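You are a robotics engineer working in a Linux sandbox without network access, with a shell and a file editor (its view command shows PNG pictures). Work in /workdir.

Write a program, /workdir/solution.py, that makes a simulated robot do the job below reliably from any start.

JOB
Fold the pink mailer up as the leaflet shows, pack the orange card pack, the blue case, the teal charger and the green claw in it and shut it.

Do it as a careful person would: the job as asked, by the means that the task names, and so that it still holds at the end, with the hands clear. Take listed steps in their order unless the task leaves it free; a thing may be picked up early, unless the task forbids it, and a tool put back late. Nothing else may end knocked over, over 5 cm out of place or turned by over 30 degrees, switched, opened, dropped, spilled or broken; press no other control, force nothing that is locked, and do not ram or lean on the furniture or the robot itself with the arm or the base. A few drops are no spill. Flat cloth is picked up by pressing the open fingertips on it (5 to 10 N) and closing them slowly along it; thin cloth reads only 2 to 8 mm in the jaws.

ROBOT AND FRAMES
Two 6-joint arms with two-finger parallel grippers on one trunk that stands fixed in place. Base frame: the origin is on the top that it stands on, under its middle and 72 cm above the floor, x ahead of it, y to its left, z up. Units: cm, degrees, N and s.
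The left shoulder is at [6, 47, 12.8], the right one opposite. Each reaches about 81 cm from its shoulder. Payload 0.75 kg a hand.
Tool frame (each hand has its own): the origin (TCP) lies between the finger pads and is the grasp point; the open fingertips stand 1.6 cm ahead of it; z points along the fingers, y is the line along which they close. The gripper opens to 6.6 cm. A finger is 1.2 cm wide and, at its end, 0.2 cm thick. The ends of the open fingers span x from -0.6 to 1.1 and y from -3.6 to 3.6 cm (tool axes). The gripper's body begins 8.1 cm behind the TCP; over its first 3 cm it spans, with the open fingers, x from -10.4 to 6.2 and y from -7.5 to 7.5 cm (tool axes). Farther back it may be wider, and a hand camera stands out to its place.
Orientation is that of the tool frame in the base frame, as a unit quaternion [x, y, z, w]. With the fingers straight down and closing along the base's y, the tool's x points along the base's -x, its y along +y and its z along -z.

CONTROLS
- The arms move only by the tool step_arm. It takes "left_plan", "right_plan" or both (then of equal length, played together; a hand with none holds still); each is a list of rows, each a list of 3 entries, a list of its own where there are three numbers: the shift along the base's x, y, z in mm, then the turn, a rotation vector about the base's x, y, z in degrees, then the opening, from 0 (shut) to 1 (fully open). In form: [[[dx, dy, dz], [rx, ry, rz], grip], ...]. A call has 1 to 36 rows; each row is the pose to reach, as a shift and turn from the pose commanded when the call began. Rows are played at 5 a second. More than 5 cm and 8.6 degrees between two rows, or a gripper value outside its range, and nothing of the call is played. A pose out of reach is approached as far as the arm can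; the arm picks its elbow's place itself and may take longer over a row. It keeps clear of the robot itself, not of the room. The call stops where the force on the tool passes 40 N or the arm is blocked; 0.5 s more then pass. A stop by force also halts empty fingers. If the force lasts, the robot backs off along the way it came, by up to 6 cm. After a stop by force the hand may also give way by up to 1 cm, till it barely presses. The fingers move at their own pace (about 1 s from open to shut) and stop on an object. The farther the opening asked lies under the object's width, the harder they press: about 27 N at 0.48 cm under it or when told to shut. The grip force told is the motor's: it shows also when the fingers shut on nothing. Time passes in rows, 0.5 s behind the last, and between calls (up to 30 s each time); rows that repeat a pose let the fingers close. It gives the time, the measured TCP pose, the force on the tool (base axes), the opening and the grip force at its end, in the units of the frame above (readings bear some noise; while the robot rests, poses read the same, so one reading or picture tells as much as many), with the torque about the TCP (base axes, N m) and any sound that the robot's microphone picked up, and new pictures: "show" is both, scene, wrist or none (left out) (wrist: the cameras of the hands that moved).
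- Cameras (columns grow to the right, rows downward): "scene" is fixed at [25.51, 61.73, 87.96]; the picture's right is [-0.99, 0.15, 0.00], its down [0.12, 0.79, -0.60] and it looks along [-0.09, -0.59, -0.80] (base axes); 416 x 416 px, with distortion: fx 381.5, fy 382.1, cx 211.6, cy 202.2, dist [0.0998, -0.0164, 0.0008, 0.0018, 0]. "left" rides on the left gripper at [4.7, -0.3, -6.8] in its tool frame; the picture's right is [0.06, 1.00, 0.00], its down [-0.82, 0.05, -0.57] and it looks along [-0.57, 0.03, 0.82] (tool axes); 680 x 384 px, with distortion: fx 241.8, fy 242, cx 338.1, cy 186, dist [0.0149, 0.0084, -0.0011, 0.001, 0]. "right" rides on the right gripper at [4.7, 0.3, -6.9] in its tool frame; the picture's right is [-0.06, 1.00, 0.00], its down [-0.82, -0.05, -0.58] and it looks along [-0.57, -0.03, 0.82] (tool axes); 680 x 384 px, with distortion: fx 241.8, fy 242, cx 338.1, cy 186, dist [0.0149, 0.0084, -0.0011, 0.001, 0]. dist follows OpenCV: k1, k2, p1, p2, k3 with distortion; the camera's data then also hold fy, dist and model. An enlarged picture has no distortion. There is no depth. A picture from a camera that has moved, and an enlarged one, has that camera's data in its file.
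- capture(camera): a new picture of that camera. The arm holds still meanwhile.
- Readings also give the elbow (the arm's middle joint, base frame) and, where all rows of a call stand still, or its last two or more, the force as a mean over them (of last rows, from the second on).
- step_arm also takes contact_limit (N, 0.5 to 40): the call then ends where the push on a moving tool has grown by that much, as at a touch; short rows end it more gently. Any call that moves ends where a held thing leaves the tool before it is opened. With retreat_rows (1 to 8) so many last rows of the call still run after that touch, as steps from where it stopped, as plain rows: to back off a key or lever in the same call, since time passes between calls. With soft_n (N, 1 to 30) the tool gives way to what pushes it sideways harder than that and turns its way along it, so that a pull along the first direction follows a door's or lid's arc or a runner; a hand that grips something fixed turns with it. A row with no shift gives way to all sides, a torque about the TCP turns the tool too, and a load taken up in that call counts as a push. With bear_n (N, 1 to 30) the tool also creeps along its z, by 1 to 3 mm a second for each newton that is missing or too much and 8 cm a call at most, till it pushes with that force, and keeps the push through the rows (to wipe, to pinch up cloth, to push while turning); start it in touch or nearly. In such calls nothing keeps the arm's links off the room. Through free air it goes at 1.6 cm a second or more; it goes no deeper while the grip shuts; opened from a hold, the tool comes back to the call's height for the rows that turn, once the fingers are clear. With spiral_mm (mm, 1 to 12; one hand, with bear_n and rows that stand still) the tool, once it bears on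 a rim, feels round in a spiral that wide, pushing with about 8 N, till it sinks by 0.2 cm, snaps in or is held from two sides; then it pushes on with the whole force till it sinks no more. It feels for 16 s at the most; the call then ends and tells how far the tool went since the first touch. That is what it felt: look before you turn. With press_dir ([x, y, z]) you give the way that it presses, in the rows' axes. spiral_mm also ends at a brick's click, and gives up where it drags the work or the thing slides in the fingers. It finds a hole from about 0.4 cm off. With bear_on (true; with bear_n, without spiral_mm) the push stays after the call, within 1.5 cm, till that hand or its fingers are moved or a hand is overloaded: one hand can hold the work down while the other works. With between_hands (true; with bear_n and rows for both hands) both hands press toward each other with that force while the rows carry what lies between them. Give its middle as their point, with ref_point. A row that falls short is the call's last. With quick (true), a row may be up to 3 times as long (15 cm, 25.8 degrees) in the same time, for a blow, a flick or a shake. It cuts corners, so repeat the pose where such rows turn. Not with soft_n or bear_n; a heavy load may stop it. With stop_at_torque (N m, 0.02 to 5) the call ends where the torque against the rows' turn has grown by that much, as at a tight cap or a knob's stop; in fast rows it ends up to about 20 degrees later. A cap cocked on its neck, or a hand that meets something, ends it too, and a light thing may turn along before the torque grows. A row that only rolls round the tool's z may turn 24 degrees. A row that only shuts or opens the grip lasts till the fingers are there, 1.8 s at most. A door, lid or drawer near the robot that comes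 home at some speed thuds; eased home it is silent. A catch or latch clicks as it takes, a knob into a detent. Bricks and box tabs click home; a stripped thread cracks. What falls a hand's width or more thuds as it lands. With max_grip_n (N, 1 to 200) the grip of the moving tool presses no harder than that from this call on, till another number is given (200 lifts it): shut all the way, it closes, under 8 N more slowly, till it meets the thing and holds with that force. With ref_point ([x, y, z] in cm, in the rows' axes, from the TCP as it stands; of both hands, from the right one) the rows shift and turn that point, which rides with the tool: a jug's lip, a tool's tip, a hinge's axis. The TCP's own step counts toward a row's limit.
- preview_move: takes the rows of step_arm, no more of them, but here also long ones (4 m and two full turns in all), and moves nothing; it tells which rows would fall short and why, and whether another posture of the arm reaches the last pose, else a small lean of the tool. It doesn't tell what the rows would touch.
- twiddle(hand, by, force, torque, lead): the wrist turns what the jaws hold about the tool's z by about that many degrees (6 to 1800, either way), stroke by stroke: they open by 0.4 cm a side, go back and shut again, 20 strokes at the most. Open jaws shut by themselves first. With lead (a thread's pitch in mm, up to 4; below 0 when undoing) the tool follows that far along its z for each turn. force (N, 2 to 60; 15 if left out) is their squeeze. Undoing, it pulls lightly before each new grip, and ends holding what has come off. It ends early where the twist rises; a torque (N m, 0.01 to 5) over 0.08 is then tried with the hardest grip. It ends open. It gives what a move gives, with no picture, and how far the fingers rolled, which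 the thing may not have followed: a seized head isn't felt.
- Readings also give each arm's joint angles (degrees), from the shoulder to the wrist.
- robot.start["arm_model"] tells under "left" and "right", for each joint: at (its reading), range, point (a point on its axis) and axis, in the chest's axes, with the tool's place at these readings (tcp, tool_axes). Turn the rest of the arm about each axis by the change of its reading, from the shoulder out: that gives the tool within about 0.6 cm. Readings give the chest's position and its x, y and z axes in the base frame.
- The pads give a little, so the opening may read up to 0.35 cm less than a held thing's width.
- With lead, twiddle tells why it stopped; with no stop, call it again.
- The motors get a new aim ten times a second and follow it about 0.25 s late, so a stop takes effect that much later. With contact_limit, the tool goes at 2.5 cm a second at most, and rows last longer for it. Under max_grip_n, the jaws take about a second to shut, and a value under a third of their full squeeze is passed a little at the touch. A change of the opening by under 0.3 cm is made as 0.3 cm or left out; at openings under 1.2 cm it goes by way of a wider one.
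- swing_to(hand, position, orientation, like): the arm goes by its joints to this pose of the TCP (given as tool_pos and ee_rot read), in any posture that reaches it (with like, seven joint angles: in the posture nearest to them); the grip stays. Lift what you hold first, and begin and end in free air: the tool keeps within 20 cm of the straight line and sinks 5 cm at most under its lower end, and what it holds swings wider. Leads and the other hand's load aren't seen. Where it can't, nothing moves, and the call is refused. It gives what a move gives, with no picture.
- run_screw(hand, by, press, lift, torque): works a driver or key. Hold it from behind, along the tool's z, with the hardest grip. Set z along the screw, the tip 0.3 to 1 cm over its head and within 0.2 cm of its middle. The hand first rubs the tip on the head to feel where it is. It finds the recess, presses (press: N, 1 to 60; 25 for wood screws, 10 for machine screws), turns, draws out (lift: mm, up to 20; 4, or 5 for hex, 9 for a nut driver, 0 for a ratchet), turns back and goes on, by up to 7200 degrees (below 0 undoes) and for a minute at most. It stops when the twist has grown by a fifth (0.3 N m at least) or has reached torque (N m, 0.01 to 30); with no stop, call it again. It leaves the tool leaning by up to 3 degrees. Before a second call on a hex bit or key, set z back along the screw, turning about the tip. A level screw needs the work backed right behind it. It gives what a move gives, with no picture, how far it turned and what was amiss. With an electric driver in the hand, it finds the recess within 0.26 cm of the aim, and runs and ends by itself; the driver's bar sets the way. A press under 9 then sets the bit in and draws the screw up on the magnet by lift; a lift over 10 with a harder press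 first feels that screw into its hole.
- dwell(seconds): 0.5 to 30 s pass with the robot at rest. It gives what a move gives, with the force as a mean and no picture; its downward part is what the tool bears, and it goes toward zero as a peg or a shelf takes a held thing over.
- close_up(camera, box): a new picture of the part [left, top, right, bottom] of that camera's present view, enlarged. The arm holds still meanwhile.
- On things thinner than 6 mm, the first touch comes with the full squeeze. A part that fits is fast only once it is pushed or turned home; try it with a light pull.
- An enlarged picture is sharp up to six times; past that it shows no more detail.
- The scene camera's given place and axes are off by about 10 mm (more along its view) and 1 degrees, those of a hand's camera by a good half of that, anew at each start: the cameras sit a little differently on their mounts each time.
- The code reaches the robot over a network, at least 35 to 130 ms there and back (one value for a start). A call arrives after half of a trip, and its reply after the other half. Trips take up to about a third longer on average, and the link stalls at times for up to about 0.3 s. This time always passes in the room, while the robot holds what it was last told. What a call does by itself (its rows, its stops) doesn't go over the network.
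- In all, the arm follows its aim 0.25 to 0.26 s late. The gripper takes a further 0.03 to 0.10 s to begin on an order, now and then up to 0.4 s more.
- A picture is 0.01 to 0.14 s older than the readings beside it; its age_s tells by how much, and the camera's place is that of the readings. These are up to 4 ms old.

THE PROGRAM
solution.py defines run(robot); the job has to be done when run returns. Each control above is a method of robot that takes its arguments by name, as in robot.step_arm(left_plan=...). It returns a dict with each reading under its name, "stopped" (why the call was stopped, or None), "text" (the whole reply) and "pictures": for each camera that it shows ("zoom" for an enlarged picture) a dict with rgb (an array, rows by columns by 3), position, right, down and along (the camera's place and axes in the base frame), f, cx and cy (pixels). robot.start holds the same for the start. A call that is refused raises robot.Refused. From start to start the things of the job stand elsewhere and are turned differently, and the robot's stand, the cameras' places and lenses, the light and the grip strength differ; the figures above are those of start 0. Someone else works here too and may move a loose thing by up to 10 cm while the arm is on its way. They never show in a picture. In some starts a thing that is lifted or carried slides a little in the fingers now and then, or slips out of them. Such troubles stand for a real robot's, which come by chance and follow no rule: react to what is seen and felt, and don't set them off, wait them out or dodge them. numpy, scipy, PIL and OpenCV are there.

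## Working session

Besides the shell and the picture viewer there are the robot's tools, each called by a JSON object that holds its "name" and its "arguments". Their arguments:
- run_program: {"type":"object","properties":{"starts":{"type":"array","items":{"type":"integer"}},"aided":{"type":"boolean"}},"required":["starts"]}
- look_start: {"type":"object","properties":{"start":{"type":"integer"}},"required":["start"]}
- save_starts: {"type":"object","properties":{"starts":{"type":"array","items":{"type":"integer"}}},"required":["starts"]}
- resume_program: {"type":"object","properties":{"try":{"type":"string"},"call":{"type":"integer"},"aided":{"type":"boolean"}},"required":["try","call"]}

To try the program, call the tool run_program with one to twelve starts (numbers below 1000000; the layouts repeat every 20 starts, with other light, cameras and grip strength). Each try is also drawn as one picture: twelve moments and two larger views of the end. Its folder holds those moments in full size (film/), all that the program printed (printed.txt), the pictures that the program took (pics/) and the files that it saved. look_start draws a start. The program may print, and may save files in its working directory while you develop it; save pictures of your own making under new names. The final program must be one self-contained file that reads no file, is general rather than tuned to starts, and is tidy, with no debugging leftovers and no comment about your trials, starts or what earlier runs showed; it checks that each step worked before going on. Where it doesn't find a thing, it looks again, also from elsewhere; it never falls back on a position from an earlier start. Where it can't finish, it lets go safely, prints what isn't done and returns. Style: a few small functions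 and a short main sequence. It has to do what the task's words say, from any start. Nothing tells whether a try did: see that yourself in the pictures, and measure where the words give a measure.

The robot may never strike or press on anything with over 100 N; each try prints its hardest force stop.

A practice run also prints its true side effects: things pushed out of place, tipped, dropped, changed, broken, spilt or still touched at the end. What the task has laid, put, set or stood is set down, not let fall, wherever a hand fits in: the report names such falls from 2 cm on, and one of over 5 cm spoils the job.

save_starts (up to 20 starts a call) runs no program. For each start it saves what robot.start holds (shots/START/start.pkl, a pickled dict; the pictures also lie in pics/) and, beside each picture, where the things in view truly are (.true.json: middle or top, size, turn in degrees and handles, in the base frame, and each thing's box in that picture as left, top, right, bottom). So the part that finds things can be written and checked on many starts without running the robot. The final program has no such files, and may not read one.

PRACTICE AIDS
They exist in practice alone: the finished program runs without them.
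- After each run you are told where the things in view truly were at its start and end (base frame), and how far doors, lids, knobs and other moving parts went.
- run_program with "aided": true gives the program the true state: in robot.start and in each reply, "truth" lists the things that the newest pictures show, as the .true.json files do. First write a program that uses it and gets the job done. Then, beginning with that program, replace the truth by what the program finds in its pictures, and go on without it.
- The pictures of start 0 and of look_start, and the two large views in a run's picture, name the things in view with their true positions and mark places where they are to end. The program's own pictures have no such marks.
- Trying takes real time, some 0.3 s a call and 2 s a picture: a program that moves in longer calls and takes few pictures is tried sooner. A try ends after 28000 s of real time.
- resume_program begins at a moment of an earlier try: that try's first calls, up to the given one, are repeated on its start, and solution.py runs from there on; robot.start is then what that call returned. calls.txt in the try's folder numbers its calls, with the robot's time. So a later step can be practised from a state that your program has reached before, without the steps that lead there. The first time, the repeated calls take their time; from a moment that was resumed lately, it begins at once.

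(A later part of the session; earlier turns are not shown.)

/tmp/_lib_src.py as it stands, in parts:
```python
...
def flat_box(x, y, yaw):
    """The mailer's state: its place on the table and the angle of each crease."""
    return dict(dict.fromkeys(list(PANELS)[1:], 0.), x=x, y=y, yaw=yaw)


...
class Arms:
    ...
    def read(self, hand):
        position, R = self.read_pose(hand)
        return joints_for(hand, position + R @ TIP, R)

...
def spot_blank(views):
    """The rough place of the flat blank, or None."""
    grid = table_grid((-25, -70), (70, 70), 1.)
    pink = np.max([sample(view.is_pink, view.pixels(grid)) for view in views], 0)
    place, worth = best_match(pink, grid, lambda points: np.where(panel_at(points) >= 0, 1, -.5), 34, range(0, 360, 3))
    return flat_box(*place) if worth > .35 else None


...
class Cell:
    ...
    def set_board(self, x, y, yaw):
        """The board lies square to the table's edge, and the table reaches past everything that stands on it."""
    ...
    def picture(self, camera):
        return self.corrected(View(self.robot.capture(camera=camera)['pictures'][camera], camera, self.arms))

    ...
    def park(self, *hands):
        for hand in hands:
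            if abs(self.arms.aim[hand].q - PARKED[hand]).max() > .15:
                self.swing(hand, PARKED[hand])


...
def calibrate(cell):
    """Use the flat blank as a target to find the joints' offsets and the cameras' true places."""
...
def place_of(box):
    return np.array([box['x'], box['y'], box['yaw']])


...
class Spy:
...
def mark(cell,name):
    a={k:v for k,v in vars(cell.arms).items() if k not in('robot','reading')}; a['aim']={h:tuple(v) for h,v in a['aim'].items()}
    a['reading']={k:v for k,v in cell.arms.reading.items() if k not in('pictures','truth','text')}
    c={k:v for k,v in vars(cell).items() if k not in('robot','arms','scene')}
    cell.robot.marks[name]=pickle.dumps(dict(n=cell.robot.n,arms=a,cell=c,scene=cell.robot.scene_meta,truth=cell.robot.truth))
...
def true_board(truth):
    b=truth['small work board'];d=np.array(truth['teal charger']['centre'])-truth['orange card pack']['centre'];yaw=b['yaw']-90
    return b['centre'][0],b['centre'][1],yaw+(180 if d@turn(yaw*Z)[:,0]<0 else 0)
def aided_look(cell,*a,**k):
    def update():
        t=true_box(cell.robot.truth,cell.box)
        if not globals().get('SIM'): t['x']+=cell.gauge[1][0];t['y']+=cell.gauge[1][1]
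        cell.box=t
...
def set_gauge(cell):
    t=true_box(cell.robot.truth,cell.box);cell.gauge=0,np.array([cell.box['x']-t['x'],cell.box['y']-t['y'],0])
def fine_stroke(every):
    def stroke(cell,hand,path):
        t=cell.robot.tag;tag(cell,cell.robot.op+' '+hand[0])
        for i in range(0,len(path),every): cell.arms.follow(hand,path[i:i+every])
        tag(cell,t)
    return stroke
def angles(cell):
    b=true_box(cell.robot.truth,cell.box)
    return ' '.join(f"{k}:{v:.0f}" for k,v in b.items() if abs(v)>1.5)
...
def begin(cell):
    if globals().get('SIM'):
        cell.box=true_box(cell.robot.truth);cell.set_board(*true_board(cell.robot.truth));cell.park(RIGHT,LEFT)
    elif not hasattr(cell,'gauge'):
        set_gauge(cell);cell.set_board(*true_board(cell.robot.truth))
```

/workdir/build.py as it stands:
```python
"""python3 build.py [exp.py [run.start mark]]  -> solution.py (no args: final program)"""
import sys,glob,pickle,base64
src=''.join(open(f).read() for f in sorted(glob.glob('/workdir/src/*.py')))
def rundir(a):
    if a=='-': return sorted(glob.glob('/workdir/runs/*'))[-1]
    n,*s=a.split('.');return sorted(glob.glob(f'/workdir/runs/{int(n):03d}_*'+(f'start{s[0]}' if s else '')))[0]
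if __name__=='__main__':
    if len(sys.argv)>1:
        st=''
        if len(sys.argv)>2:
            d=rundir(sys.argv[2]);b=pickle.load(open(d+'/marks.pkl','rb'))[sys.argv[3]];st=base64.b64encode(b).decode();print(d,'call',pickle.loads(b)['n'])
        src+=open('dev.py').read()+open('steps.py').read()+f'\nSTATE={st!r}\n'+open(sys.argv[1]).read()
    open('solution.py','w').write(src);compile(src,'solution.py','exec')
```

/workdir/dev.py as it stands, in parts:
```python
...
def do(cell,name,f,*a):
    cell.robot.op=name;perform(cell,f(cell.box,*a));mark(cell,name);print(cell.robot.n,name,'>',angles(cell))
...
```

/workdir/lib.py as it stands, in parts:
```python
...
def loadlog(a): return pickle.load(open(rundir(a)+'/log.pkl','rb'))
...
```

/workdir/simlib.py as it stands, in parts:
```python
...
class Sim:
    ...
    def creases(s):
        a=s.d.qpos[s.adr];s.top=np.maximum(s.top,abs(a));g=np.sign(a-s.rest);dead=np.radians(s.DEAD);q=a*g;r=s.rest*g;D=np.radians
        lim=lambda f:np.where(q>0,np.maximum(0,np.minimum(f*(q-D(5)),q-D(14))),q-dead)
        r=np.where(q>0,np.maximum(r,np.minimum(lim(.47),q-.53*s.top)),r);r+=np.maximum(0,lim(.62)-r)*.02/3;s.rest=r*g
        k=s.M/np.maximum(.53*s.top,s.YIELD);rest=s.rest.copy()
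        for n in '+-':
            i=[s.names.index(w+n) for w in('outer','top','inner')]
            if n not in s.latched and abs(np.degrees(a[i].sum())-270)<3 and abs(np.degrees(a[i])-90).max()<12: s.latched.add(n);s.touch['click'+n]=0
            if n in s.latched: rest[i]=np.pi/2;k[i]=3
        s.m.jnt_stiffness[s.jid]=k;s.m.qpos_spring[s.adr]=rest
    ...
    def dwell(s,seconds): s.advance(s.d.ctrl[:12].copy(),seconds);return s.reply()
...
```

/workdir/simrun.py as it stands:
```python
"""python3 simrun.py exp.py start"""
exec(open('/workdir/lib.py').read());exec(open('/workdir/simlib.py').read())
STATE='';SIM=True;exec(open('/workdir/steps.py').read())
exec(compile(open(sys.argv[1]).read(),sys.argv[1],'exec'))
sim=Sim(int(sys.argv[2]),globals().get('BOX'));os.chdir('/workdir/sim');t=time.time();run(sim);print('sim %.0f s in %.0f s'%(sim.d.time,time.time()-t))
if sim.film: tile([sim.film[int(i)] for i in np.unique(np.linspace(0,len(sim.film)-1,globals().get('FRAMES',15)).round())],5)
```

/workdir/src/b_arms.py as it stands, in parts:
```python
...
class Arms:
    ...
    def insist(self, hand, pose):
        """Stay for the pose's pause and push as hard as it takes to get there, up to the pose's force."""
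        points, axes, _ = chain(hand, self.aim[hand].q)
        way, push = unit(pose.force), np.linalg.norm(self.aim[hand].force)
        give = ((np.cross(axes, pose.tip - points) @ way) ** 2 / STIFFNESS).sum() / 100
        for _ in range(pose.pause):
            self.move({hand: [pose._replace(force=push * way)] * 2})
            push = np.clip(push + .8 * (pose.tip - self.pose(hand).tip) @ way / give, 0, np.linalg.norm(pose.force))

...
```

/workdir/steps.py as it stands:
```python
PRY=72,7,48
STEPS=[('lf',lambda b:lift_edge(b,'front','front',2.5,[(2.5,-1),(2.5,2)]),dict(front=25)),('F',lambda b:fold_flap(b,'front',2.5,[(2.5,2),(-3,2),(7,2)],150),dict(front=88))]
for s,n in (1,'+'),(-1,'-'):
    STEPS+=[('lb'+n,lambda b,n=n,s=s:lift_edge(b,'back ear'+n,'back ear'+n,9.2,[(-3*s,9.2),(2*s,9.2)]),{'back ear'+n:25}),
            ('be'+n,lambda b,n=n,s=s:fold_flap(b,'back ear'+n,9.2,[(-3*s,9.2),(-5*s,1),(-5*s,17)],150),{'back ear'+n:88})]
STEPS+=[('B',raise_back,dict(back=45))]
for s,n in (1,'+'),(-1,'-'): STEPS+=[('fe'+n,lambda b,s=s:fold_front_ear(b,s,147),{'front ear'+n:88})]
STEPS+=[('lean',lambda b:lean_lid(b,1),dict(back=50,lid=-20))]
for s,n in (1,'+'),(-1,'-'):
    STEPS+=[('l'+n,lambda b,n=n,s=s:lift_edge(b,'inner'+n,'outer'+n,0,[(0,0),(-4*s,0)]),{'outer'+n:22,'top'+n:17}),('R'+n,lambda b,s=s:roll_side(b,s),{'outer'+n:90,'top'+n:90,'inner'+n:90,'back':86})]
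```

View /workdir/start0/pics/000_scene.png

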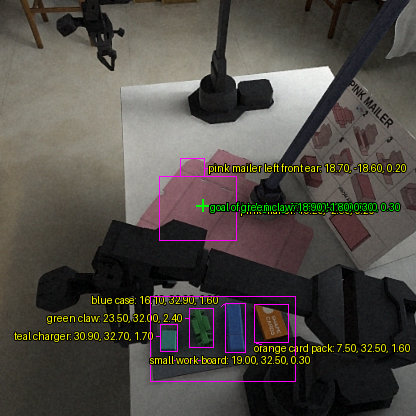

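```bash
cd /workdir && sed -i 's|@ way) \*\* 2 / STIFFNESS).sum() / 100$|@ way) ** 2 / STIFFNESS).sum() / 100 + 1e-6|' src/b_arms.py && cat > e4.py <<'E'
look=aided_look;stroke=fine_stroke(4)
def main(cell):
    begin(cell)
    for name,f,res in STEPS[FROM:TO]: do(cell,name,f)
_n=[s[0] for s in STEPS]
FROM=_n.index(sys.argv[3]) if len(sys.argv)>3 else 0
TO=_n.index(sys.argv[4])+1 if len(sys.argv)>4 else 99
if FROM:
    BOX=flat_box(*eval(sys.argv[5])) if len(sys.argv)>5 else flat_box(24,0,90)
    for s in STEPS[:FROM]: BOX.update(s[2])
E
time python3 simrun.py e4.py 10 B 2>&1 | tail -50
```

```text
   plan [ 34. -14.  90.] right [10] hold [14.  0.] [-0.15 -0.09 -0.98] 1.5s
   plan [ 32.   -12.    95.85] right [10] hold [14.  0.] [-0.15 -0.09 -0.98] 1.2s
   plan [ 32.57 -12.04  93.75] right [10] hold [14.  0.] [-0.15 -0.09 -0.98] 1.4s
41 B > x:33 y:-12 yaw:94
   plan [ 24.   -14.    83.72] left [0] hold [-7.5  -6.72] [ 0.64  0.01 -0.77] 0.5s
   plan [ 25.09 -13.9   83.83] left [0] hold [-7.5  -6.72] [ 0.64  0.01 -0.77] 0.4s
play:340 < move:356 < follow:372 < take_hold:872 < perform:908 Failed('force')
sim 119 s in 25 s
real	0m25.722s
user	0m22.586s
sys	0m3.417s
```

```bash
cd /workdir && sed -i 's|g=np.sign(a-s.rest)|g=np.where(a>=s.rest,1,-1)|' simlib.py && time python3 simrun.py e4.py 10 B 2>&1 | tail -50
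```

```text
   plan [ 26.   0. 210.] right [1] hold [-6. -1.] [ 0.09  0.15 -0.98] 1.1s
   plan [ 25.99   0.06 209.91] right [1] hold [-6. -1.] [ 0.09  0.15 -0.98] 1.1s
31 B > front:88 back:33 back ear+:88 back ear-:88 x:26 yaw:210
   plan [ 26.   -16.   119.63] left [0] hold [-7.5  -6.72] [ 0.    0.02 -1.  ] 0.5s
play:340 < move:356 < slide:890 < perform:902 < do:1179 Failed('force')
sim 76 s in 8 s
real	0m8.377s
user	0m7.833s
sys	0m0.808s
```

```bash
cd /workdir && python3 sh.py s lrta 14 50 | cut -c1-260
```

```text
14   |l -6.0 -1.0 0.3 e -0.0 -0.0 -0.0 F 0 0 0 g-0.1|r 10.5 13.9 6.5 e 0.0 -0.0 -0.0 F 0 0 0 g4.0 fr88 be+88 be-88 M26.0 0.0 210 sound floor/LfA:15 floor/LfB:6
15 B r  |l -6.0 -1.0 0.3 e -0.0 -0.0 -0.0 F 0 0 0 g-0.1|r 10.5 9.8 3.6 e -0.0 -0.0 -0.1 F 0 0 0 g0.2 fr88 be+90 be-88 M26.0 0.0 210 sound floor/LfA:15 floor/LfB:6 back ear+/RfA:27 back ear+/RfB:27
16 B r  |l -6.0 -1.0 0.3 e -0.0 -0.0 -0.0 F 0 0 0 g-0.1|r 10.5 5.4 4.6 e 0.0 0.4 0.0 F 0 0 0 g0.2 fr88 ba58 be+90 be-88 M26.0 0.1 210 sound floor/LfA:15 floor/LfB:7 back ear+/RfA:31 back ear+/RfB:30
17 B r  |l -6.0 -1.0 0.3 e -0.0 -0.0 -0.0 F 0 0 0 g-0.1|r 10.5 4.1 4.0 e 0.0 0.3 0.1 F 0 0 0 g0.2 fr88 ba74 be+90 be-88 M26.0 0.1 210 sound floor/LfA:15 floor/LfB:6 back ear+/RfA:31 back ear+/RfB:30
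18 B r  |l -6.0 -1.0 0.3 e -0.0 -0.0 -0.0 F 0 0 0 g-0.1|r 10.5 4.1 4.0 e 0.0 0.3 0.1 F 0 0 0 g0.2 fr88 ba74 be+90 be-88 M26.0 0.1 210 sound floor/LfA:15 floor/LfB:6 back ear+/RfA:30 back ear+/RfB:29
19 B r  |l -6.0 -1.0 0.3 e -0.0 -0.0 -0.0 F 0 0 0 g-0.1|r 10.5 4.1 3.9 e 0.0 0.3 0.1 F 0 0 0 g0.2 fr88 ba74 be+90 be-88 M26.0 0.1 210 sound floor/LfA:15 floor/LfB:6 back ear+/RfA:27 back ear+/RfB:27
20 B r  |l -6.0 -1.0 0.3 e -0.0 0.0 -0.0 F 0 0 0 g-0.1|r 10.5 4.1 3.9 e 0.0 0.3 0.1 F 0 0 0 g0.2 fr88 ba74 be+90 be-88 M26.0 0.1 210 sound floor/LfA:15 floor/LfB:6 back ear+/RfA:28 back ear+/RfB:28
21 B r  |l -6.0 -1.0 0.3 e -0.0 0.0 -0.0 F 0 0 0 g-0.1|r 10.5 4.1 3.9 e 0.0 0.3 0.1 F 0 0 0 g0.2 fr88 ba73 be+90 be-88 M26.0 0.1 210 sound floor/LfA:15 floor/LfB:6 back ear+/RfA:28 back ear+/RfB:28
22 B r  |l -6.0 -1.0 0.3 e -0.0 0.0 -0.0 F 0 0 0 g-0.1|r 10.5 4.1 3.9 e 0.0 0.3 0.1 F 0 0 0 g0.2 fr88 ba73 be+90 be-88 M26.0 0.1 210 sound floor/LfA:15 floor/LfB:6 back ear+/RfA:27 back ear+/RfB:27
23 B r  |l -6.0 -1.0 0.3 e -0.0 0.0 -0.0 F 0 0 0 g-0.1|r 10.5 4.1 3.9 e 0.0 0.3 0.1 F 0 0 0 g0.2 fr88 ba73 be+90 be-88 M26.0 0.1 210 sound floor/LfA:23 floor/LfB:7 back ear+/RfA:29 back ear+/RfB:29
24 B r  |l -6.0 -1.0 0.3 e -0.0 0.0 -0.0 F 0 0 0 g-0.1|r 10.5 4.1 3.9 e 0.0 0.3 0.1 F 0 0 0 g0.2 fr88 ba73 be+90 be-88 M26.0 0.1 210 sound floor/LfA:19 floor/LfB:4 back ear+/RfA:28 back ear+/RfB:28
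25 B r  |l -6.0 -1.0 0.3 e -0.0 0.0 -0.0 F 0 0 0 g-0.1|r 10.5 4.1 3.9 e 0.0 0.3 0.1 F 0 0 0 g0.2 fr88 ba73 be+90 be-88 M26.0 0.1 210 sound floor/LfA:18 floor/LfB:3 back ear+/RfA:28 back ear+/RfB:28
26 B r  |l -6.0 -1.0 0.3 e -0.0 0.0 -0.0 F 0 0 0 g-0.1|r 10.5 4.1 3.9 e 0.0 0.3 0.1 F 0 0 0 g0.2 fr88 ba72 be+90 be-88 M26.0 0.1 210 sound floor/LfA:18 floor/LfB:3 back ear+/RfA:29 back ear+/RfB:29
27 B r  |l -6.0 -1.0 0.3 e -0.0 0.0 -0.0 F 0 0 0 g-0.1|r 10.5 6.2 5.0 e -0.0 -0.0 0.1 F 0 0 0 g4.0 fr88 ba35 be+88 be-88 M26.0 0.1 210 sound floor/LfA:23 floor/LfB:7 back ear+/RfA:29 back ear+/RfB:29
28 B r  |l -6.0 -1.0 0.3 e -0.0 0.0 -0.0 F 0 0 0 g-0.1|r 10.5 7.0 10.9 e 0.0 -0.0 0.1 F 0 0 0 g4.0 fr88 ba34 be+88 be-88 M26.0 0.1 210 sound floor/LfA:18 floor/LfB:3
29   |l -6.1 -0.9 3.6 e -0.1 0.0 0.3 F 0 0 0 g-0.1|r 10.5 7.0 10.9 e -0.0 -0.0 0.1 F 0 0 0 g4.0 fr88 ba34 be+88 be-88 M26.0 0.1 210 sound floor/LfA:18 floor/LfB:3
30   |l -1.4 -12.1 22.3 e -0.0 -0.0 0.1 F 0 0 0 g6.6|r 10.4 7.0 11.0 e -0.0 -0.0 0.2 F 0 0 0 g4.0 fr88 ba33 be+88 be-88 M26.0 0.1 210
31   |l -1.4 -12.1 22.2 e -0.0 -0.0 0.1 F 0 0 0 g6.6|r 9.6 7.4 22.3 e -0.0 -0.0 0.1 F 0 0 0 g6.6 fr88 ba33 be+88 be-88 M26.0 0.1 210
32   |l -28.6 -37.7 23.4 e -0.0 -0.0 -0.0 F 0 0 0 g6.6|r 9.6 7.4 22.3 e -0.0 -0.0 0.1 F 0 0 0 g6.6 fr88 ba32 be+88 be-88 M26.0 0.1 210
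33   |l -28.6 -37.7 23.4 e -0.0 -0.1 -0.0 F 0 0 0 g6.6|r 17.9 44.1 23.4 e -0.0 0.1 -0.0 F 0 0 0 g6.6 fr88 ba31 be+88 be-88 M26.0 0.1 210
34   |l -28.5 -37.8 23.4 e 0.0 -0.1 -0.0 F 0 0 0 g6.6|r -4.6 3.4 11.8 e -3.3 10.4 3.3 F 0 0 0 g4.0 fr88 ba28 be+88 be-88 M26.0 0.1 210
35   |l -28.5 -37.8 23.4 e 0.0 -0.1 -0.0 F 0 0 0 g6.6|r -1.2 -7.0 8.1 e 0.1 -0.0 -0.4 F 0 0 0 g4.0 fr88 ba28 be+88 be-88 M26.0 0.1 210
36   |l -28.6 -37.8 23.4 e 0.1 -0.1 -0.0 F 0 0 0 g6.6|r -2.9 -6.8 3.3 e 0.1 0.1 -0.5 F 0 0 0 g0.2 fr88 ba27 be+88 be-88 M26.0 0.1 210 sound front/RfA:27 front/RfB:27
37  force |l -3.1 -56.3 23.4 e 0.1 -0.1 -0.0 F 0 0 0 g6.6|r -2.9 -7.1 4.1 e 2.9 -13.1 0.3 F 0 0 0 g0.4 fr80 ba25 be+88 be-88 M27.7 -9.1 179 tilt3 sound front/RfA:67 front/RfB:59 inner+/pole:4
```

```bash
cd /workdir && cat e1.py | head -30; cat > e7.py <<'E'
look=aided_look;stroke=fine_stroke(4)
def start(cell):
    if cell.box: return
    cell.set_board(*true_board(cell.robot.truth));cell.park(RIGHT,LEFT)
    cell.box=spot_blank([cell.picture('scene')]);calibrate(cell);set_gauge(cell);mark(cell,'cal')
    print(cell.robot.n,'cal',place_of(cell.box),angles(cell))
def main(cell):
    start(cell)
    n=[s[0] for s in STEPS]
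    for name,f,res in STEPS[n.index(FROM):n.index(TO)+1]: do(cell,name,f)
    cell.robot.dwell(seconds=20);aided_look(cell);print(angles(cell))
FROM,TO='lf','B'
E
python3 build.py e7.py
```

```text
def main(b):
    out=[]
    c=b.r.start['pictures']['scene']['position']
    p=np.array([40,-12,20.]);d=unit((c-p)*[1,1,0])
    for x,g in((-d,1),(np.cross(d,[0,0,1]),1),(d,0)):
        R=frame([0,0,-1],x)
        b.swing('right',p,R);b.go(right=[(p+[0,0,.5],R,g)]*5)
        for z,s in((4,12),(12,30)):
            out.append((b.last,b.zoom(p+[0,0,z],s)['pictures']['zoom']))
    b.zoom([0,0,10],30)
    pickle.dump(out,open('out.pkl','wb'))
    R=frame([0,0,-1],[0,-1,0]);b.swing('right',np.array([15,-20,10]),R)
    for t in ([0,-12,10],[0,-5,10],[12,0,10],[8,0,10],[4,0,10],[6,-30,3]):
        r=b.r.preview_move(right_plan=[[((np.array(t)-[15,-20,10])*10).tolist(),[0,0,0],0]])
        print(t,r['text'][:200])
```

{"name": "run_program", "arguments": {"starts": [10,5,19], "aided": true}}

```text
start 10: the program ran to its end; ended at 540 s after 266 calls; force stops 0; side effects: none; picture: runs/022_start10/film.png
truly, at the start (base frame, cm): pink mailer middle [20.0, -2.3, 0.2], turned 107.0 degrees; orange card pack middle [7.5, 32.5, 1.6], turned 94.0 degrees; pink mailer inside top [19.6, -2.4, 0.3], turned 107.0 degrees; blue case middle [16.1, 32.9, 1.6], turned 84.0 degrees; teal charger middle [30.9, 32.7, 1.7], turned 170.0 degrees; green claw middle [23.5, 32.0, 2.4], turned 98.0 degrees; small work board middle [19.0, 32.5, 0.3], turned 90.0 degrees; pink mailer left inner wall middle [26.0, -22.3, 0.2], turned to 0.0 degrees (shut 90.0, open 0.0); pink mailer left wall top middle [25.0, -19.0, 0.2], turned to 0.0 degrees (shut 90.0, open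 0.0); pink mailer right inner wall middle [13.9, 17.7, 0.2], turned to 0.0 degrees (shut 90.0, open 0.0); pink mailer left outer wall middle [24.0, -15.7, 0.2], turned to 0.0 degrees (shut 90.0, open 0.0); pink mailer right front ear middle [25.3, 13.4, 0.2], turned to -0.0 degrees (shut 90.0, open 0.0); pink mailer left front ear middle [33.1, -12.4, 0.2], turned to -0.0 degrees (shut 90.0, open 0.0); pink mailer right wall top middle [14.9, 14.4, 0.2], turned to 0.0 degrees (shut 90.0, open 0.0); pink mailer left back ear middle [14.6, -18.0, 0.2], turned to 0.0 degrees (shut 90.0, open 0.0); pink mailer right outer wall middle [15.9, 11.1, 0.2], turned to 0.0 degrees (shut 90.0, open 0.0)
truly, at the end (base frame, cm): pink mailer middle [34.1, -13.9, 0.2], turned 89.0 degrees; orange card pack middle [7.5, 32.5, 1.6], turned 94.0 degrees; pink mailer inside top [33.7, -13.9, 0.3], turned 89.0 degrees; blue case middle [16.1, 32.9, 1.6], turned 84.0 degrees; teal charger middle [30.9, 32.7, 1.7], turned 170.0 degrees; green claw middle [23.5, 32.0, 2.4], turned 98.0 degrees; pink mailer left lid wing middle [16.9, -25.6, 7.9], turned to 0.2 degrees (shut 90.0, open 0.0); pink mailer left back ear middle [26.6, -24.2, 4.4], turned to 90.0 degrees (shut 90.0, open 0.0); pink mailer right lid wing middle [17.3, -1.5, 7.9], turned to 0.2 degrees (shut 90.0, open 0.0); pink mailer right back ear middle [27.0, -3.2, 4.4], turned to 88.6 degrees (shut 90.0, open 0.0); pink mailer lid middle [17.2, -13.5, 7.8], turned to -0.0 degrees (shut 90.0, open 0.0); pink mailer tuck flap middle [9.8, -13.4, 13.4], turned to 0.0 degrees (shut 90.0, open 0.0); pink mailer back wall middle [24.9, -13.7, 2.1], turned to 36.8 degrees (shut 90.0, open 0.0); pink mailer left outer wall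 middle [33.8, -27.9, 0.2], turned to 0.2 degrees (shut 90.0, open 0.0); pink mailer right outer wall middle [34.4, 0.1, 0.2], turned to -0.0 degrees (shut 90.0, open 0.0); pink mailer left wall top middle [33.8, -31.3, 0.2], turned to -0.2 degrees (shut 90.0, open 0.0)
truly, parts that move: pink mailer left inner wall turns from 90 (shut) to 0 (open) degrees: 0 at the start, 0 to 0.3 on the way, 0.1 at the end; pink mailer left wall top turns from 90 (shut) to 0 (open) degrees: 0 at the start, -0.3 to 0 on the way, -0.2 at the end; pink mailer right inner wall turns from 90 (shut) to 0 (open) degrees: 0 at the start, 0 to 0.2 on the way, 0.1 at the end; pink mailer left outer wall turns from 90 (shut) to 0 (open) degrees: 0 at the start, 0 to 0.2 on the way, 0.2 at the end; pink mailer right front ear turns from 90 (shut) to 0 (open) degrees: -0 at the start, -0 to 0.2 on the way, 0.2 at the end; pink mailer left front ear turns from 90 (shut) to 0 (open) degrees: -0 at the start, -0 to 0.2 on the way, 0.2 at the end; pink mailer right wall top turns from 90 (shut) to 0 (open) degrees: 0 at the start, -0.1 to 0.6 on the way, 0.6 at the end; pink mailer left back ear turns from 90 (shut) to 0 (open) degrees: 0 at the start, 0 to 152.8 on the way, 90 at the end
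63 cal [ 19.79  -2.11 106.47] x:20 y:-2 yaw:107
88 lf > x:24 y:-2 yaw:107
112 F > x:24 y:-2 yaw:107
141 lb+ > back ear+:27 x:29 y:-5 yaw:90
165 be+ > back ear+:90 x:29 y:-5 yaw:90
192 lb- > back ear+:89 back ear-:25 x:34 y:-2 yaw:92
216 be- > back ear+:89 back ear-:90 x:34 yaw:93
262 B > back:37 back ear+:89 back ear-:90 x:34 y:-14 yaw:89
back:37 back ear+:89 back ear-:90 x:34 y:-14 yaw:89

start 5: the program ran to its end; ended at 814 s after 337 calls; force stops 0; side effects: none; picture: runs/022_start5/film.png
truly, at the start (base frame, cm): pink mailer middle [17.8, -19.4, 0.2], turned 64.0 degrees; orange card pack middle [32.4, 13.5, 1.6], turned 47.0 degrees; pink mailer inside top [17.5, -19.2, 0.3], turned 64.0 degrees; blue case middle [38.6, 7.4, 1.6], turned 37.0 degrees; teal charger middle [48.5, -3.4, 1.7], turned 123.0 degrees; green claw middle [42.9, 1.5, 2.4], turned 51.0 degrees; small work board middle [40.2, 5.1, 0.3], turned 43.0 degrees; pink mailer front wall middle [26.7, -23.6, 0.2], turned to 0.0 degrees (shut 90.0, open 0.0); pink mailer right inner wall middle [26.8, -0.5, 0.2], turned to 0.0 degrees (shut 90.0, open 0.0); pink mailer right front ear middle [32.4, -11.4, 0.2], turned to -0.0 degrees (shut 90.0, open 0.0); pink mailer right wall top middle [25.4, -3.6, 0.2], turned to 0.0 degrees (shut 90.0, open 0.0); pink mailer right outer wall middle [23.9, -6.8, 0.2], turned to 0.0 degrees (shut 90.0, open 0.0); pink mailer right back ear middle [14.9, -3.1, 0.2], turned to 0.0 degrees (shut 90.0, open 0.0); pink mailer left outer wall middle [11.8, -32.0, 0.2], turned to 0.0 degrees (shut 90.0, open 0.0); pink mailer left wall top middle [10.3, -35.2, 0.2], turned to 0.0 degrees (shut 90.0, open 0.0); pink mailer back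 wall middle [9.0, -15.2, 0.2], turned to -0.0 degrees (shut 90.0, open 0.0)
truly, at the end (base frame, cm): pink mailer middle [7.6, -10.0, 0.2], turned -110.0 degrees; orange card pack middle [35.4, 15.6, 1.6], turned 40.0 degrees; pink mailer inside top [8.0, -10.2, 0.3], turned -110.0 degrees; blue case middle [40.8, 8.9, 1.6], turned 30.0 degrees; teal charger middle [49.3, -3.1, 1.7], turned 116.0 degrees; green claw middle [44.4, 2.5, 2.4], turned 44.0 degrees; pink mailer left back ear middle [20.3, -3.4, 3.1], turned to 89.7 degrees (shut 90.0, open 0.0); pink mailer right outer wall middle [2.9, -23.2, 0.2], turned to -0.0 degrees (shut 90.0, open 0.0); pink mailer right back ear middle [12.2, -26.0, 0.2], turned to 0.8 degrees (shut 90.0, open 0.0); pink mailer right wall top middle [1.7, -26.5, 0.2], turned to 0.7 degrees (shut 90.0, open 0.0); pink mailer right inner wall middle [0.5, -29.7, 0.2], turned to -0.0 degrees (shut 90.0, open 0.0); pink mailer left outer wall middle [12.3, 3.1, 0.2], turned to 0.0 degrees (shut 90.0, open 0.0); pink mailer left wall top middle [13.5, 6.4, 0.2], turned to -0.1 degrees (shut 90.0, open 0.0); pink mailer left inner wall middle [14.7, 9.6, 0.2], turned to 0.1 degrees (shut 90.0, open 0.0); pink mailer back wall middle [16.8, -13.4, 0.2], turned to 0.0 degrees (shut 90.0, open 0.0); pink mailer right front ear middle [-6.1, -19.5, 0.2], turned to 0.2 degrees (shut 90.0, open 0.0)
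truly, parts that move: pink mailer front wall turns from 90 (shut) to 0 (open) degrees: 0 at the start, 0 to 8.4 on the way, 0.2 at the end; pink mailer right inner wall turns from 90 (shut) to 0 (open) degrees: 0 at the start, 0 to 0 on the way, -0 at the end; pink mailer right front ear turns from 90 (shut) to 0 (open) degrees: -0 at the start, -0 to 0.2 on the way, 0.2 at the end; pink mailer right wall top turns from 90 (shut) to 0 (open) degrees: 0 at the start, 0 to 0.9 on the way, 0.7 at the end; pink mailer right outer wall turns from 90 (shut) to 0 (open) degrees: 0 at the start, -0.1 to 0.3 on the way, -0 at the end; pink mailer right back ear turns from 90 (shut) to 0 (open) degrees: 0 at the start, 0 to 1.4 on the way, 0.8 at the end; pink mailer left outer wall turns from 90 (shut) to 0 (open) degrees: 0 at the start, -0.1 to 0.3 on the way, 0 at the end; pink mailer left wall top turns from 90 (shut) to 0 (open) degrees: 0 at the start, -0.3 to 0.8 on the way, -0.1 at the end
63 cal [ 18.16 -19.18  64.68] x:18 y:-19 yaw:64
100 lf > x:17 y:-24 yaw:61
136 F > x:18 y:-22 yaw:62
152 lb+ > x:18 y:-22 yaw:62
176 be+ > x:18 y:-22 yaw:62
205 lb- > back ear-:26 x:19 y:-22 yaw:24
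229 be- > back ear-:90 x:19 y:-22 yaw:24
333 B > back ear-:90 x:8 y:-10 yaw:-110
back ear-:90 x:8 y:-10 yaw:-110

start 19: the program ran to its end; ended at 559 s after 250 calls; force stops 1, the hardest at 43 N; side effects: odds mailer left side is still touched; picture: runs/022_start19/film.png
truly, at the start (base frame, cm): pink mailer middle [12.6, -27.7, 0.2], turned 59.0 degrees; orange card pack middle [12.7, 21.9, 1.6], turned 50.0 degrees; pink mailer inside top [12.2, -27.5, 0.3], turned 59.0 degrees; blue case middle [19.2, 16.2, 1.6], turned 40.0 degrees; teal charger middle [29.8, 5.9, 1.7], turned 126.0 degrees; green claw middle [24.0, 10.5, 2.4], turned 54.0 degrees; small work board middle [21.0, 13.9, 0.3], turned 46.0 degrees; pink mailer right inner wall middle [23.3, -9.8, 0.2], turned to 0.0 degrees (shut 90.0, open 0.0); pink mailer right front ear middle [27.8, -21.1, 0.2], turned to -0.0 degrees (shut 90.0, open 0.0); pink mailer right wall top middle [21.6, -12.7, 0.2], turned to 0.0 degrees (shut 90.0, open 0.0); pink mailer front wall middle [21.0, -32.7, 0.2], turned to 0.0 degrees (shut 90.0, open 0.0); pink mailer right outer wall middle [19.8, -15.7, 0.2], turned to 0.0 degrees (shut 90.0, open 0.0); pink mailer right back ear middle [11.2, -11.2, 0.2], turned to 0.0 degrees (shut 90.0, open 0.0); pink mailer left front ear middle [14.0, -44.2, 0.2], turned to -0.0 degrees (shut 90.0, open 0.0); pink mailer right lid wing middle [2.0, -7.3, 0.2], turned to 0.0 degrees (shut 90.0, open 0.0); tote bag middle [20.5, -0.7, -19.4]
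truly, at the end (base frame, cm): pink mailer middle [19.5, -25.2, 0.2], turned 27.0 degrees; orange card pack middle [12.9, 22.0, 1.6], turned 52.0 degrees; pink mailer inside top [19.4, -24.9, 0.3], turned 27.0 degrees; blue case middle [19.6, 16.5, 1.6], turned 42.0 degrees; teal charger middle [30.4, 6.6, 1.7], turned 128.0 degrees; green claw middle [24.5, 11.0, 2.4], turned 56.0 degrees; pink mailer left outer wall middle [7.1, -31.6, 0.2], turned to -0.0 degrees (shut 90.0, open 0.0); pink mailer right back ear middle [25.7, -11.2, 2.8], turned to 61.3 degrees (shut 90.0, open 0.0); pink mailer left wall top middle [4.0, -33.2, 0.2], turned to 0.7 degrees (shut 90.0, open 0.0); pink mailer right lid wing middle [21.3, -2.3, 0.2], turned to 0.6 degrees (shut 90.0, open 0.0); pink mailer left back ear middle [3.4, -22.7, 1.4], turned to 24.9 degrees (shut 90.0, open 0.0); pink mailer left inner wall middle [0.9, -34.8, 0.2], turned to 0.1 degrees (shut 90.0, open 0.0); pink mailer left front ear middle [12.0, -40.0, 0.2], turned to 0.2 degrees (shut 90.0, open 0.0); pink mailer back wall middle [15.1, -16.5, 0.2], turned to 0.0 degrees (shut 90.0, open 0.0); pink mailer lid middle [10.7, -7.9, 0.2], turned to -0.0 degrees (shut 90.0, open 0.0); pink mailer right outer wall middle [32.0, -18.8, 0.2], turned to 0.1 degrees (shut 90.0, open 0.0)
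truly, parts that move: pink mailer right inner wall turns from 90 (shut) to 0 (open) degrees: 0 at the start, 0 to 0.2 on the way, 0.1 at the end; pink mailer right front ear turns from 90 (shut) to 0 (open) degrees: -0 at the start, -0 to 1 on the way, 0.7 at the end; pink mailer right wall top turns from 90 (shut) to 0 (open) degrees: 0 at the start, -0.2 to 0 on the way, -0.2 at the end; pink mailer front wall turns from 90 (shut) to 0 (open) degrees: 0 at the start, 0 to 0.3 on the way, 0.2 at the end; pink mailer right outer wall turns from 90 (shut) to 0 (open) degrees: 0 at the start, 0 to 1.1 on the way, 0.1 at the end; pink mailer right back ear turns from 90 (shut) to 0 (open) degrees: 0 at the start, 0 to 150.3 on the way, 61.3 at the end; pink mailer left front ear turns from 90 (shut) to 0 (open) degrees: -0 at the start, -0 to 0.2 on the way, 0.2 at the end; pink mailer right lid wing turns from 90 (shut) to 0 (open) degrees: 0 at the start, -0.1 to 0.8 on the way, 0.6 at the end
62 cal [ 12.88 -27.72  59.16] x:13 y:-28 yaw:59
89 lf > x:15 y:-26 yaw:90
126 F > x:16 y:-22 yaw:98
155 lb+ > back ear+:25 x:16 y:-25 yaw:71
179 be+ > back ear+:90 x:16 y:-26 yaw:70
208 lb- > back ear+:87 back ear-:26 x:16 y:-23 yaw:33
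243 be- > back ear+:62 back ear-:25 x:20 y:-26 yaw:29
play:340 < move:356 < slide:890 < perform:902 < do:1179 Failed('stopped in row 6 (left hand): the force on the tool passed its limit at 43 N (the readings are from after the stop); the commanded pose is now the measured one')
```

```bash
cd /workdir; python3 sh.py 22.10 lrt2 63 88 | cut -c1-200;python3 sh.py 22.5 lrt2 63 152 | grep -v ' F [lr] '| cut -c1-200;python3 sh.py 22.19 lrt2 63 89 | cut -c1-200; python3 sh.py 22.10 lrt2 112 141 | cut -c1-200
```

```text
77 lf l  |l 2.80 -9.62 0.97 e 0.05 -0.10 -0.10 F -9 -11 7 g6.6|r 2.81 2.22 0.71 e 0.06 0.07 -0.00 F 7 -3 18 g0.0  M24.2 -2.0 107
78 lf l  |l 2.32 -6.78 5.01 e -0.40 1.67 0.18 F -17 -6 -2 g6.6|r 2.80 2.23 0.70 e 0.09 0.18 -0.01 F 7 -2 18 g0.0  M24.1 -2.0 107
79 lf l  |l 1.84 -11.43 2.91 e -0.01 0.01 0.07 F -2 -3 4 g6.6|r 2.80 2.23 0.70 e 0.09 0.18 -0.01 F 5 -3 18 g0.0  M24.1 -2.0 107
80 lf l  |l 1.62 -9.43 3.54 e -0.23 0.26 0.57 F -14 -7 -4 g6.6|r 2.81 2.24 0.70 e 0.09 0.19 -0.01 F 4 -0 18 g0.0  M24.1 -2.0 107
81 lf l  |l 1.68 -7.24 6.56 e -0.17 0.74 0.54 F -14 -7 -2 g6.6|r 2.81 2.24 0.70 e 0.09 0.19 -0.01 F 5 -1 17 g0.0  M24.1 -2.0 107
82 lf l  |l 1.82 -11.63 7.12 e -0.03 -0.04 0.02 F 15 11 -1 g6.6|r 2.81 2.24 0.70 e 0.09 0.19 -0.01 F 4 -2 16 g0.0  M24.1 -2.0 107
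88 lf r  |l 5.81 0.15 0.59 e 2.99 -1.50 -0.12 F -2 -2 13 g0.0|r 2.73 -10.06 1.13 e -0.09 -0.04 0.05 F 7 -14 2 g6.6  M17.5 -24.2 63
89 lf r  |l 5.79 0.20 0.58 e 3.00 -1.27 -0.14 F -4 -3 12 g0.0|r 2.82 -8.03 4.81 e -0.15 1.00 -0.02 F 1 -1 -6 g6.6  M17.3 -24.1 62
90 lf r  |l 5.79 0.20 0.58 e 3.00 -1.27 -0.14 F -3 -3 12 g0.0|r 3.08 -11.70 2.77 e 0.06 -0.04 -0.06 F 1 -2 4 g6.6  M17.3 -24.1 62
91 lf r  |l 5.83 0.15 0.58 e 2.99 -1.24 -0.14 F 0 -1 14 g0.0|r 2.95 -10.58 3.11 e -0.08 -0.58 0.14 F 5 -15 -7 g6.6 fr8 M17.2 -24.1 62
92 lf r  |l 5.83 0.21 0.60 e 2.97 -1.14 -0.12 F -2 -1 12 g0.0|r 3.16 -7.85 6.38 e -0.04 0.46 0.36 F 8 -6 -5 g6.6  M17.1 -24.1 61
93 lf r  |l 5.83 0.20 0.60 e 2.97 -1.14 -0.12 F -1 -1 13 g0.0|r 3.34 -12.14 7.19 e 0.00 -0.00 0.10 F -7 7 -0 g6.6  M17.1 -24.1 61
141 lb+ l  |l 15.22 7.32 2.76 e 1.45 -1.67 1.69 F 11 11 0 g6.6|r -2.84 9.01 0.34 e -0.21 0.02 -0.06 F 3 1 22 g0.0  M17.8 -22.1 62
142 lb+ l  |l 14.47 7.53 5.94 e 1.85 -1.46 1.17 F 12 12 -1 g6.6|r -2.84 9.01 0.34 e -0.21 0.02 -0.06 F 3 2 22 g0.0  M17.8 -22.1 62
143 lb+ l  |l 17.65 6.88 4.16 e 2.42 -2.11 1.32 F 6 10 2 g6.6|r -2.84 9.01 0.34 e -0.21 0.02 -0.06 F 2 2 21 g0.0  M17.8 -22.1 62
144 lb+ l  |l 15.86 6.98 4.11 e 2.37 -2.01 1.15 F -0 -0 -8 g6.6|r -2.84 9.01 0.34 e -0.21 0.02 -0.06 F 1 1 21 g0.0  M17.8 -22.1 62
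145 lb+ l  |l 13.55 6.96 8.05 e 2.45 -2.03 1.52 F 8 11 0 g6.6|r -2.84 9.01 0.34 e -0.21 0.02 -0.06 F 0 1 21 g0.0  M17.8 -22.1 62
146 lb+ l  |l 18.08 7.02 8.15 e 2.44 -1.97 1.17 F -8 -12 -2 g6.6|r -2.84 9.01 0.34 e -0.20 0.02 -0.06 F 0 1 20 g0.0  M17.8 -22.1 62
78 lf r  |l 2.50 1.95 0.26 e 0.15 0.49 -0.18 F -8 -0 16 g0.0|r 2.37 -10.08 1.23 e -0.18 0.13 0.16 F 7 -14 -5 g6.6  M15.1 -25.6 90
79 lf r  |l 2.54 1.87 0.28 e 0.19 0.60 -0.16 F -10 -0 16 g0.0|r 2.40 -8.27 4.71 e -0.12 0.98 -0.12 F 7 -7 -3 g6.6  M14.9 -25.6 90
80 lf r  |l 2.54 1.87 0.28 e 0.19 0.60 -0.16 F -8 0 15 g0.0|r 2.63 -11.90 2.94 e 0.05 -0.03 0.10 F -0 -2 4 g6.6  M14.9 -25.6 90
81 lf r  |l 2.55 1.88 0.28 e 0.20 0.61 -0.16 F -6 0 15 g0.0|r 2.57 -10.10 3.25 e 0.02 0.03 0.28 F 5 -9 -6 g6.6  M14.9 -25.6 90
82 lf r  |l 2.55 1.88 0.28 e 0.20 0.61 -0.16 F -6 -0 16 g0.0|r 2.44 -8.19 6.37 e -0.08 0.22 0.35 F 6 -9 -4 g6.6  M14.9 -25.6 90
83 lf r  |l 2.56 1.87 0.27 e 0.21 0.60 -0.17 F -6 -0 15 g0.0|r 2.52 -12.45 7.13 e -0.06 -0.22 0.04 F -5 10 -0 g6.6  M14.9 -25.6 90
130 lb+ l  |l 13.77 9.43 1.00 e -0.03 -0.08 -0.07 F 26 7 5 g6.6|r -2.82 9.60 0.29 e -0.22 0.09 -0.05 F -3 0 22 g0.0  M29.0 -4.5 91
131 lb+ l  |l 12.10 9.71 5.07 e -0.48 -0.02 0.30 F -1 -2 -7 g6.6|r -2.90 9.54 0.30 e -0.23 0.08 -0.04 F -1 -1 20 g0.0 be+4 M29.0 -4.6 90
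132 lb+ l  |l 15.62 10.65 2.78 e 0.09 0.01 -0.06 F 6 3 4 g6.6|r -2.90 9.54 0.30 e -0.23 0.08 -0.04 F 0 -1 20 g0.0 be+4 M29.0 -4.6 90
133 lb+ l  |l 13.76 10.56 3.08 e -0.04 -0.05 0.12 F 0 -1 -9 g6.6|r -2.90 9.54 0.30 e -0.23 0.08 -0.04 F -1 -1 20 g0.0 be+18 M29.0 -4.6 90
134 lb+ l  |l 11.24 10.59 6.73 e -0.16 0.02 0.21 F 5 1 -3 g6.6|r -2.90 9.54 0.30 e -0.23 0.08 -0.04 F -1 -0 19 g0.0 be+60 M29.0 -4.6 90
135 lb+ l  |l 15.72 10.55 7.00 e -0.03 -0.10 0.02 F -8 -4 -4 g6.6|r -2.90 9.55 0.30 e -0.23 0.09 -0.04 F -1 0 21 g0.0 be+27 M29.0 -4.6 90
```

View /workdir/runs/022_start10/film.png

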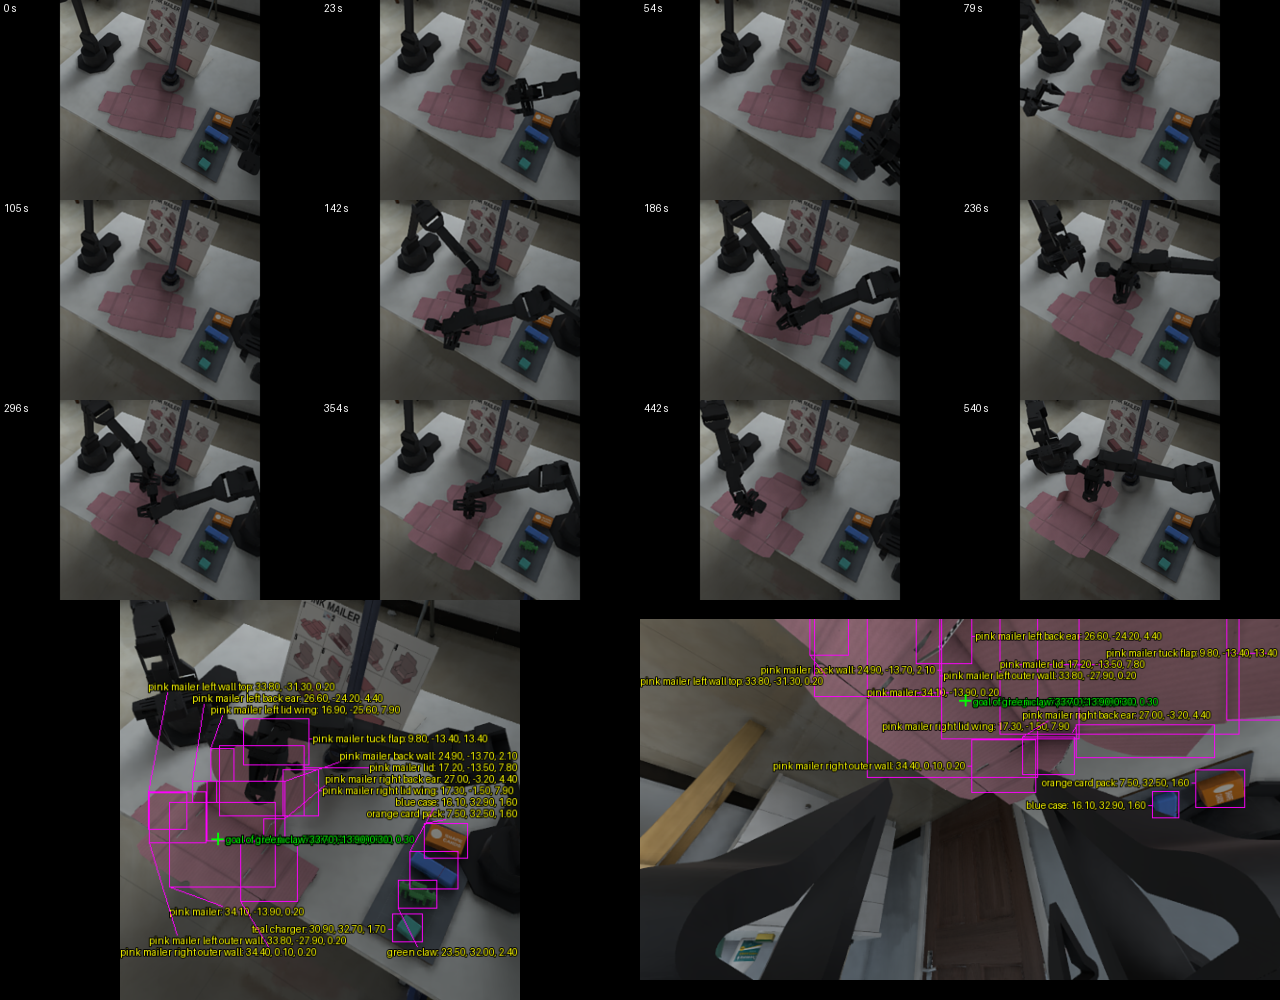

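```bash
cd /workdir && cat > an5.py <<'E'
exec(open('lib.py').read())
import re
for a in sys.argv[1:]:
    seen=set()
    for e in loadlog(a):
        t=e.get('text','');l=[x for x in t.split('\n') if x and not re.match(r'(left|right)_|clock|chest',x)]
        k=re.sub(r'[-\d.]+','#',' '.join(l))[:150]
        if k not in seen: seen.add(k);print(a,e['n'],e['call'],' | '.join(l)[:420])
E
python3 an5.py 22.5; python3 - <<'E'
exec(open('/workdir/lib.py').read())
for a in '22.5','22.19':
  last=None
  for e in loadlog(a):
    for t in e.get('truth',[]):
        if t['name']=='blue case' and t['centre']!=last: last=t['centre'];print(a,e['n'],last,place_of(e['box']) if e.get('box') else '')
E
```

```text
22.5 0 start 
22.5 3 step_arm right joints allow a turn about the tool's z of: [170.0, -170.0]
22.5 4 step_arm left joints allow a turn about the tool's z of: [170.0, -170.0]
22.5 5 capture taken
22.5 6 close_up 2.06 times; it has an f, cx and cy of its own
22.5 69 step_arm left hand out of reach, approached as far as the arm can: row 18 (row 18: the arm would meet the other arm; short by 3.1 cm and 3.0 degrees) | left joints allow a turn about the tool's z of: [10.0, -170.0]
22.5 183 step_arm left joints allow a turn about the tool's z of: [70.0, -280.0] | right joints allow a turn about the tool's z of: [270.0, -80.0]
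22.5 0 [38.6, 7.4, 1.6] 
22.5 236 [40.8, 8.9, 1.6] [ 19.26 -22.18  24.  ]
22.19 0 [19.2, 16.2, 1.6] 
22.19 186 [19.3, 16.2, 1.6] [ 15.78 -25.52  70.  ]
22.19 250 [19.6, 16.5, 1.6] [ 19.98 -25.62  29.  ]
```

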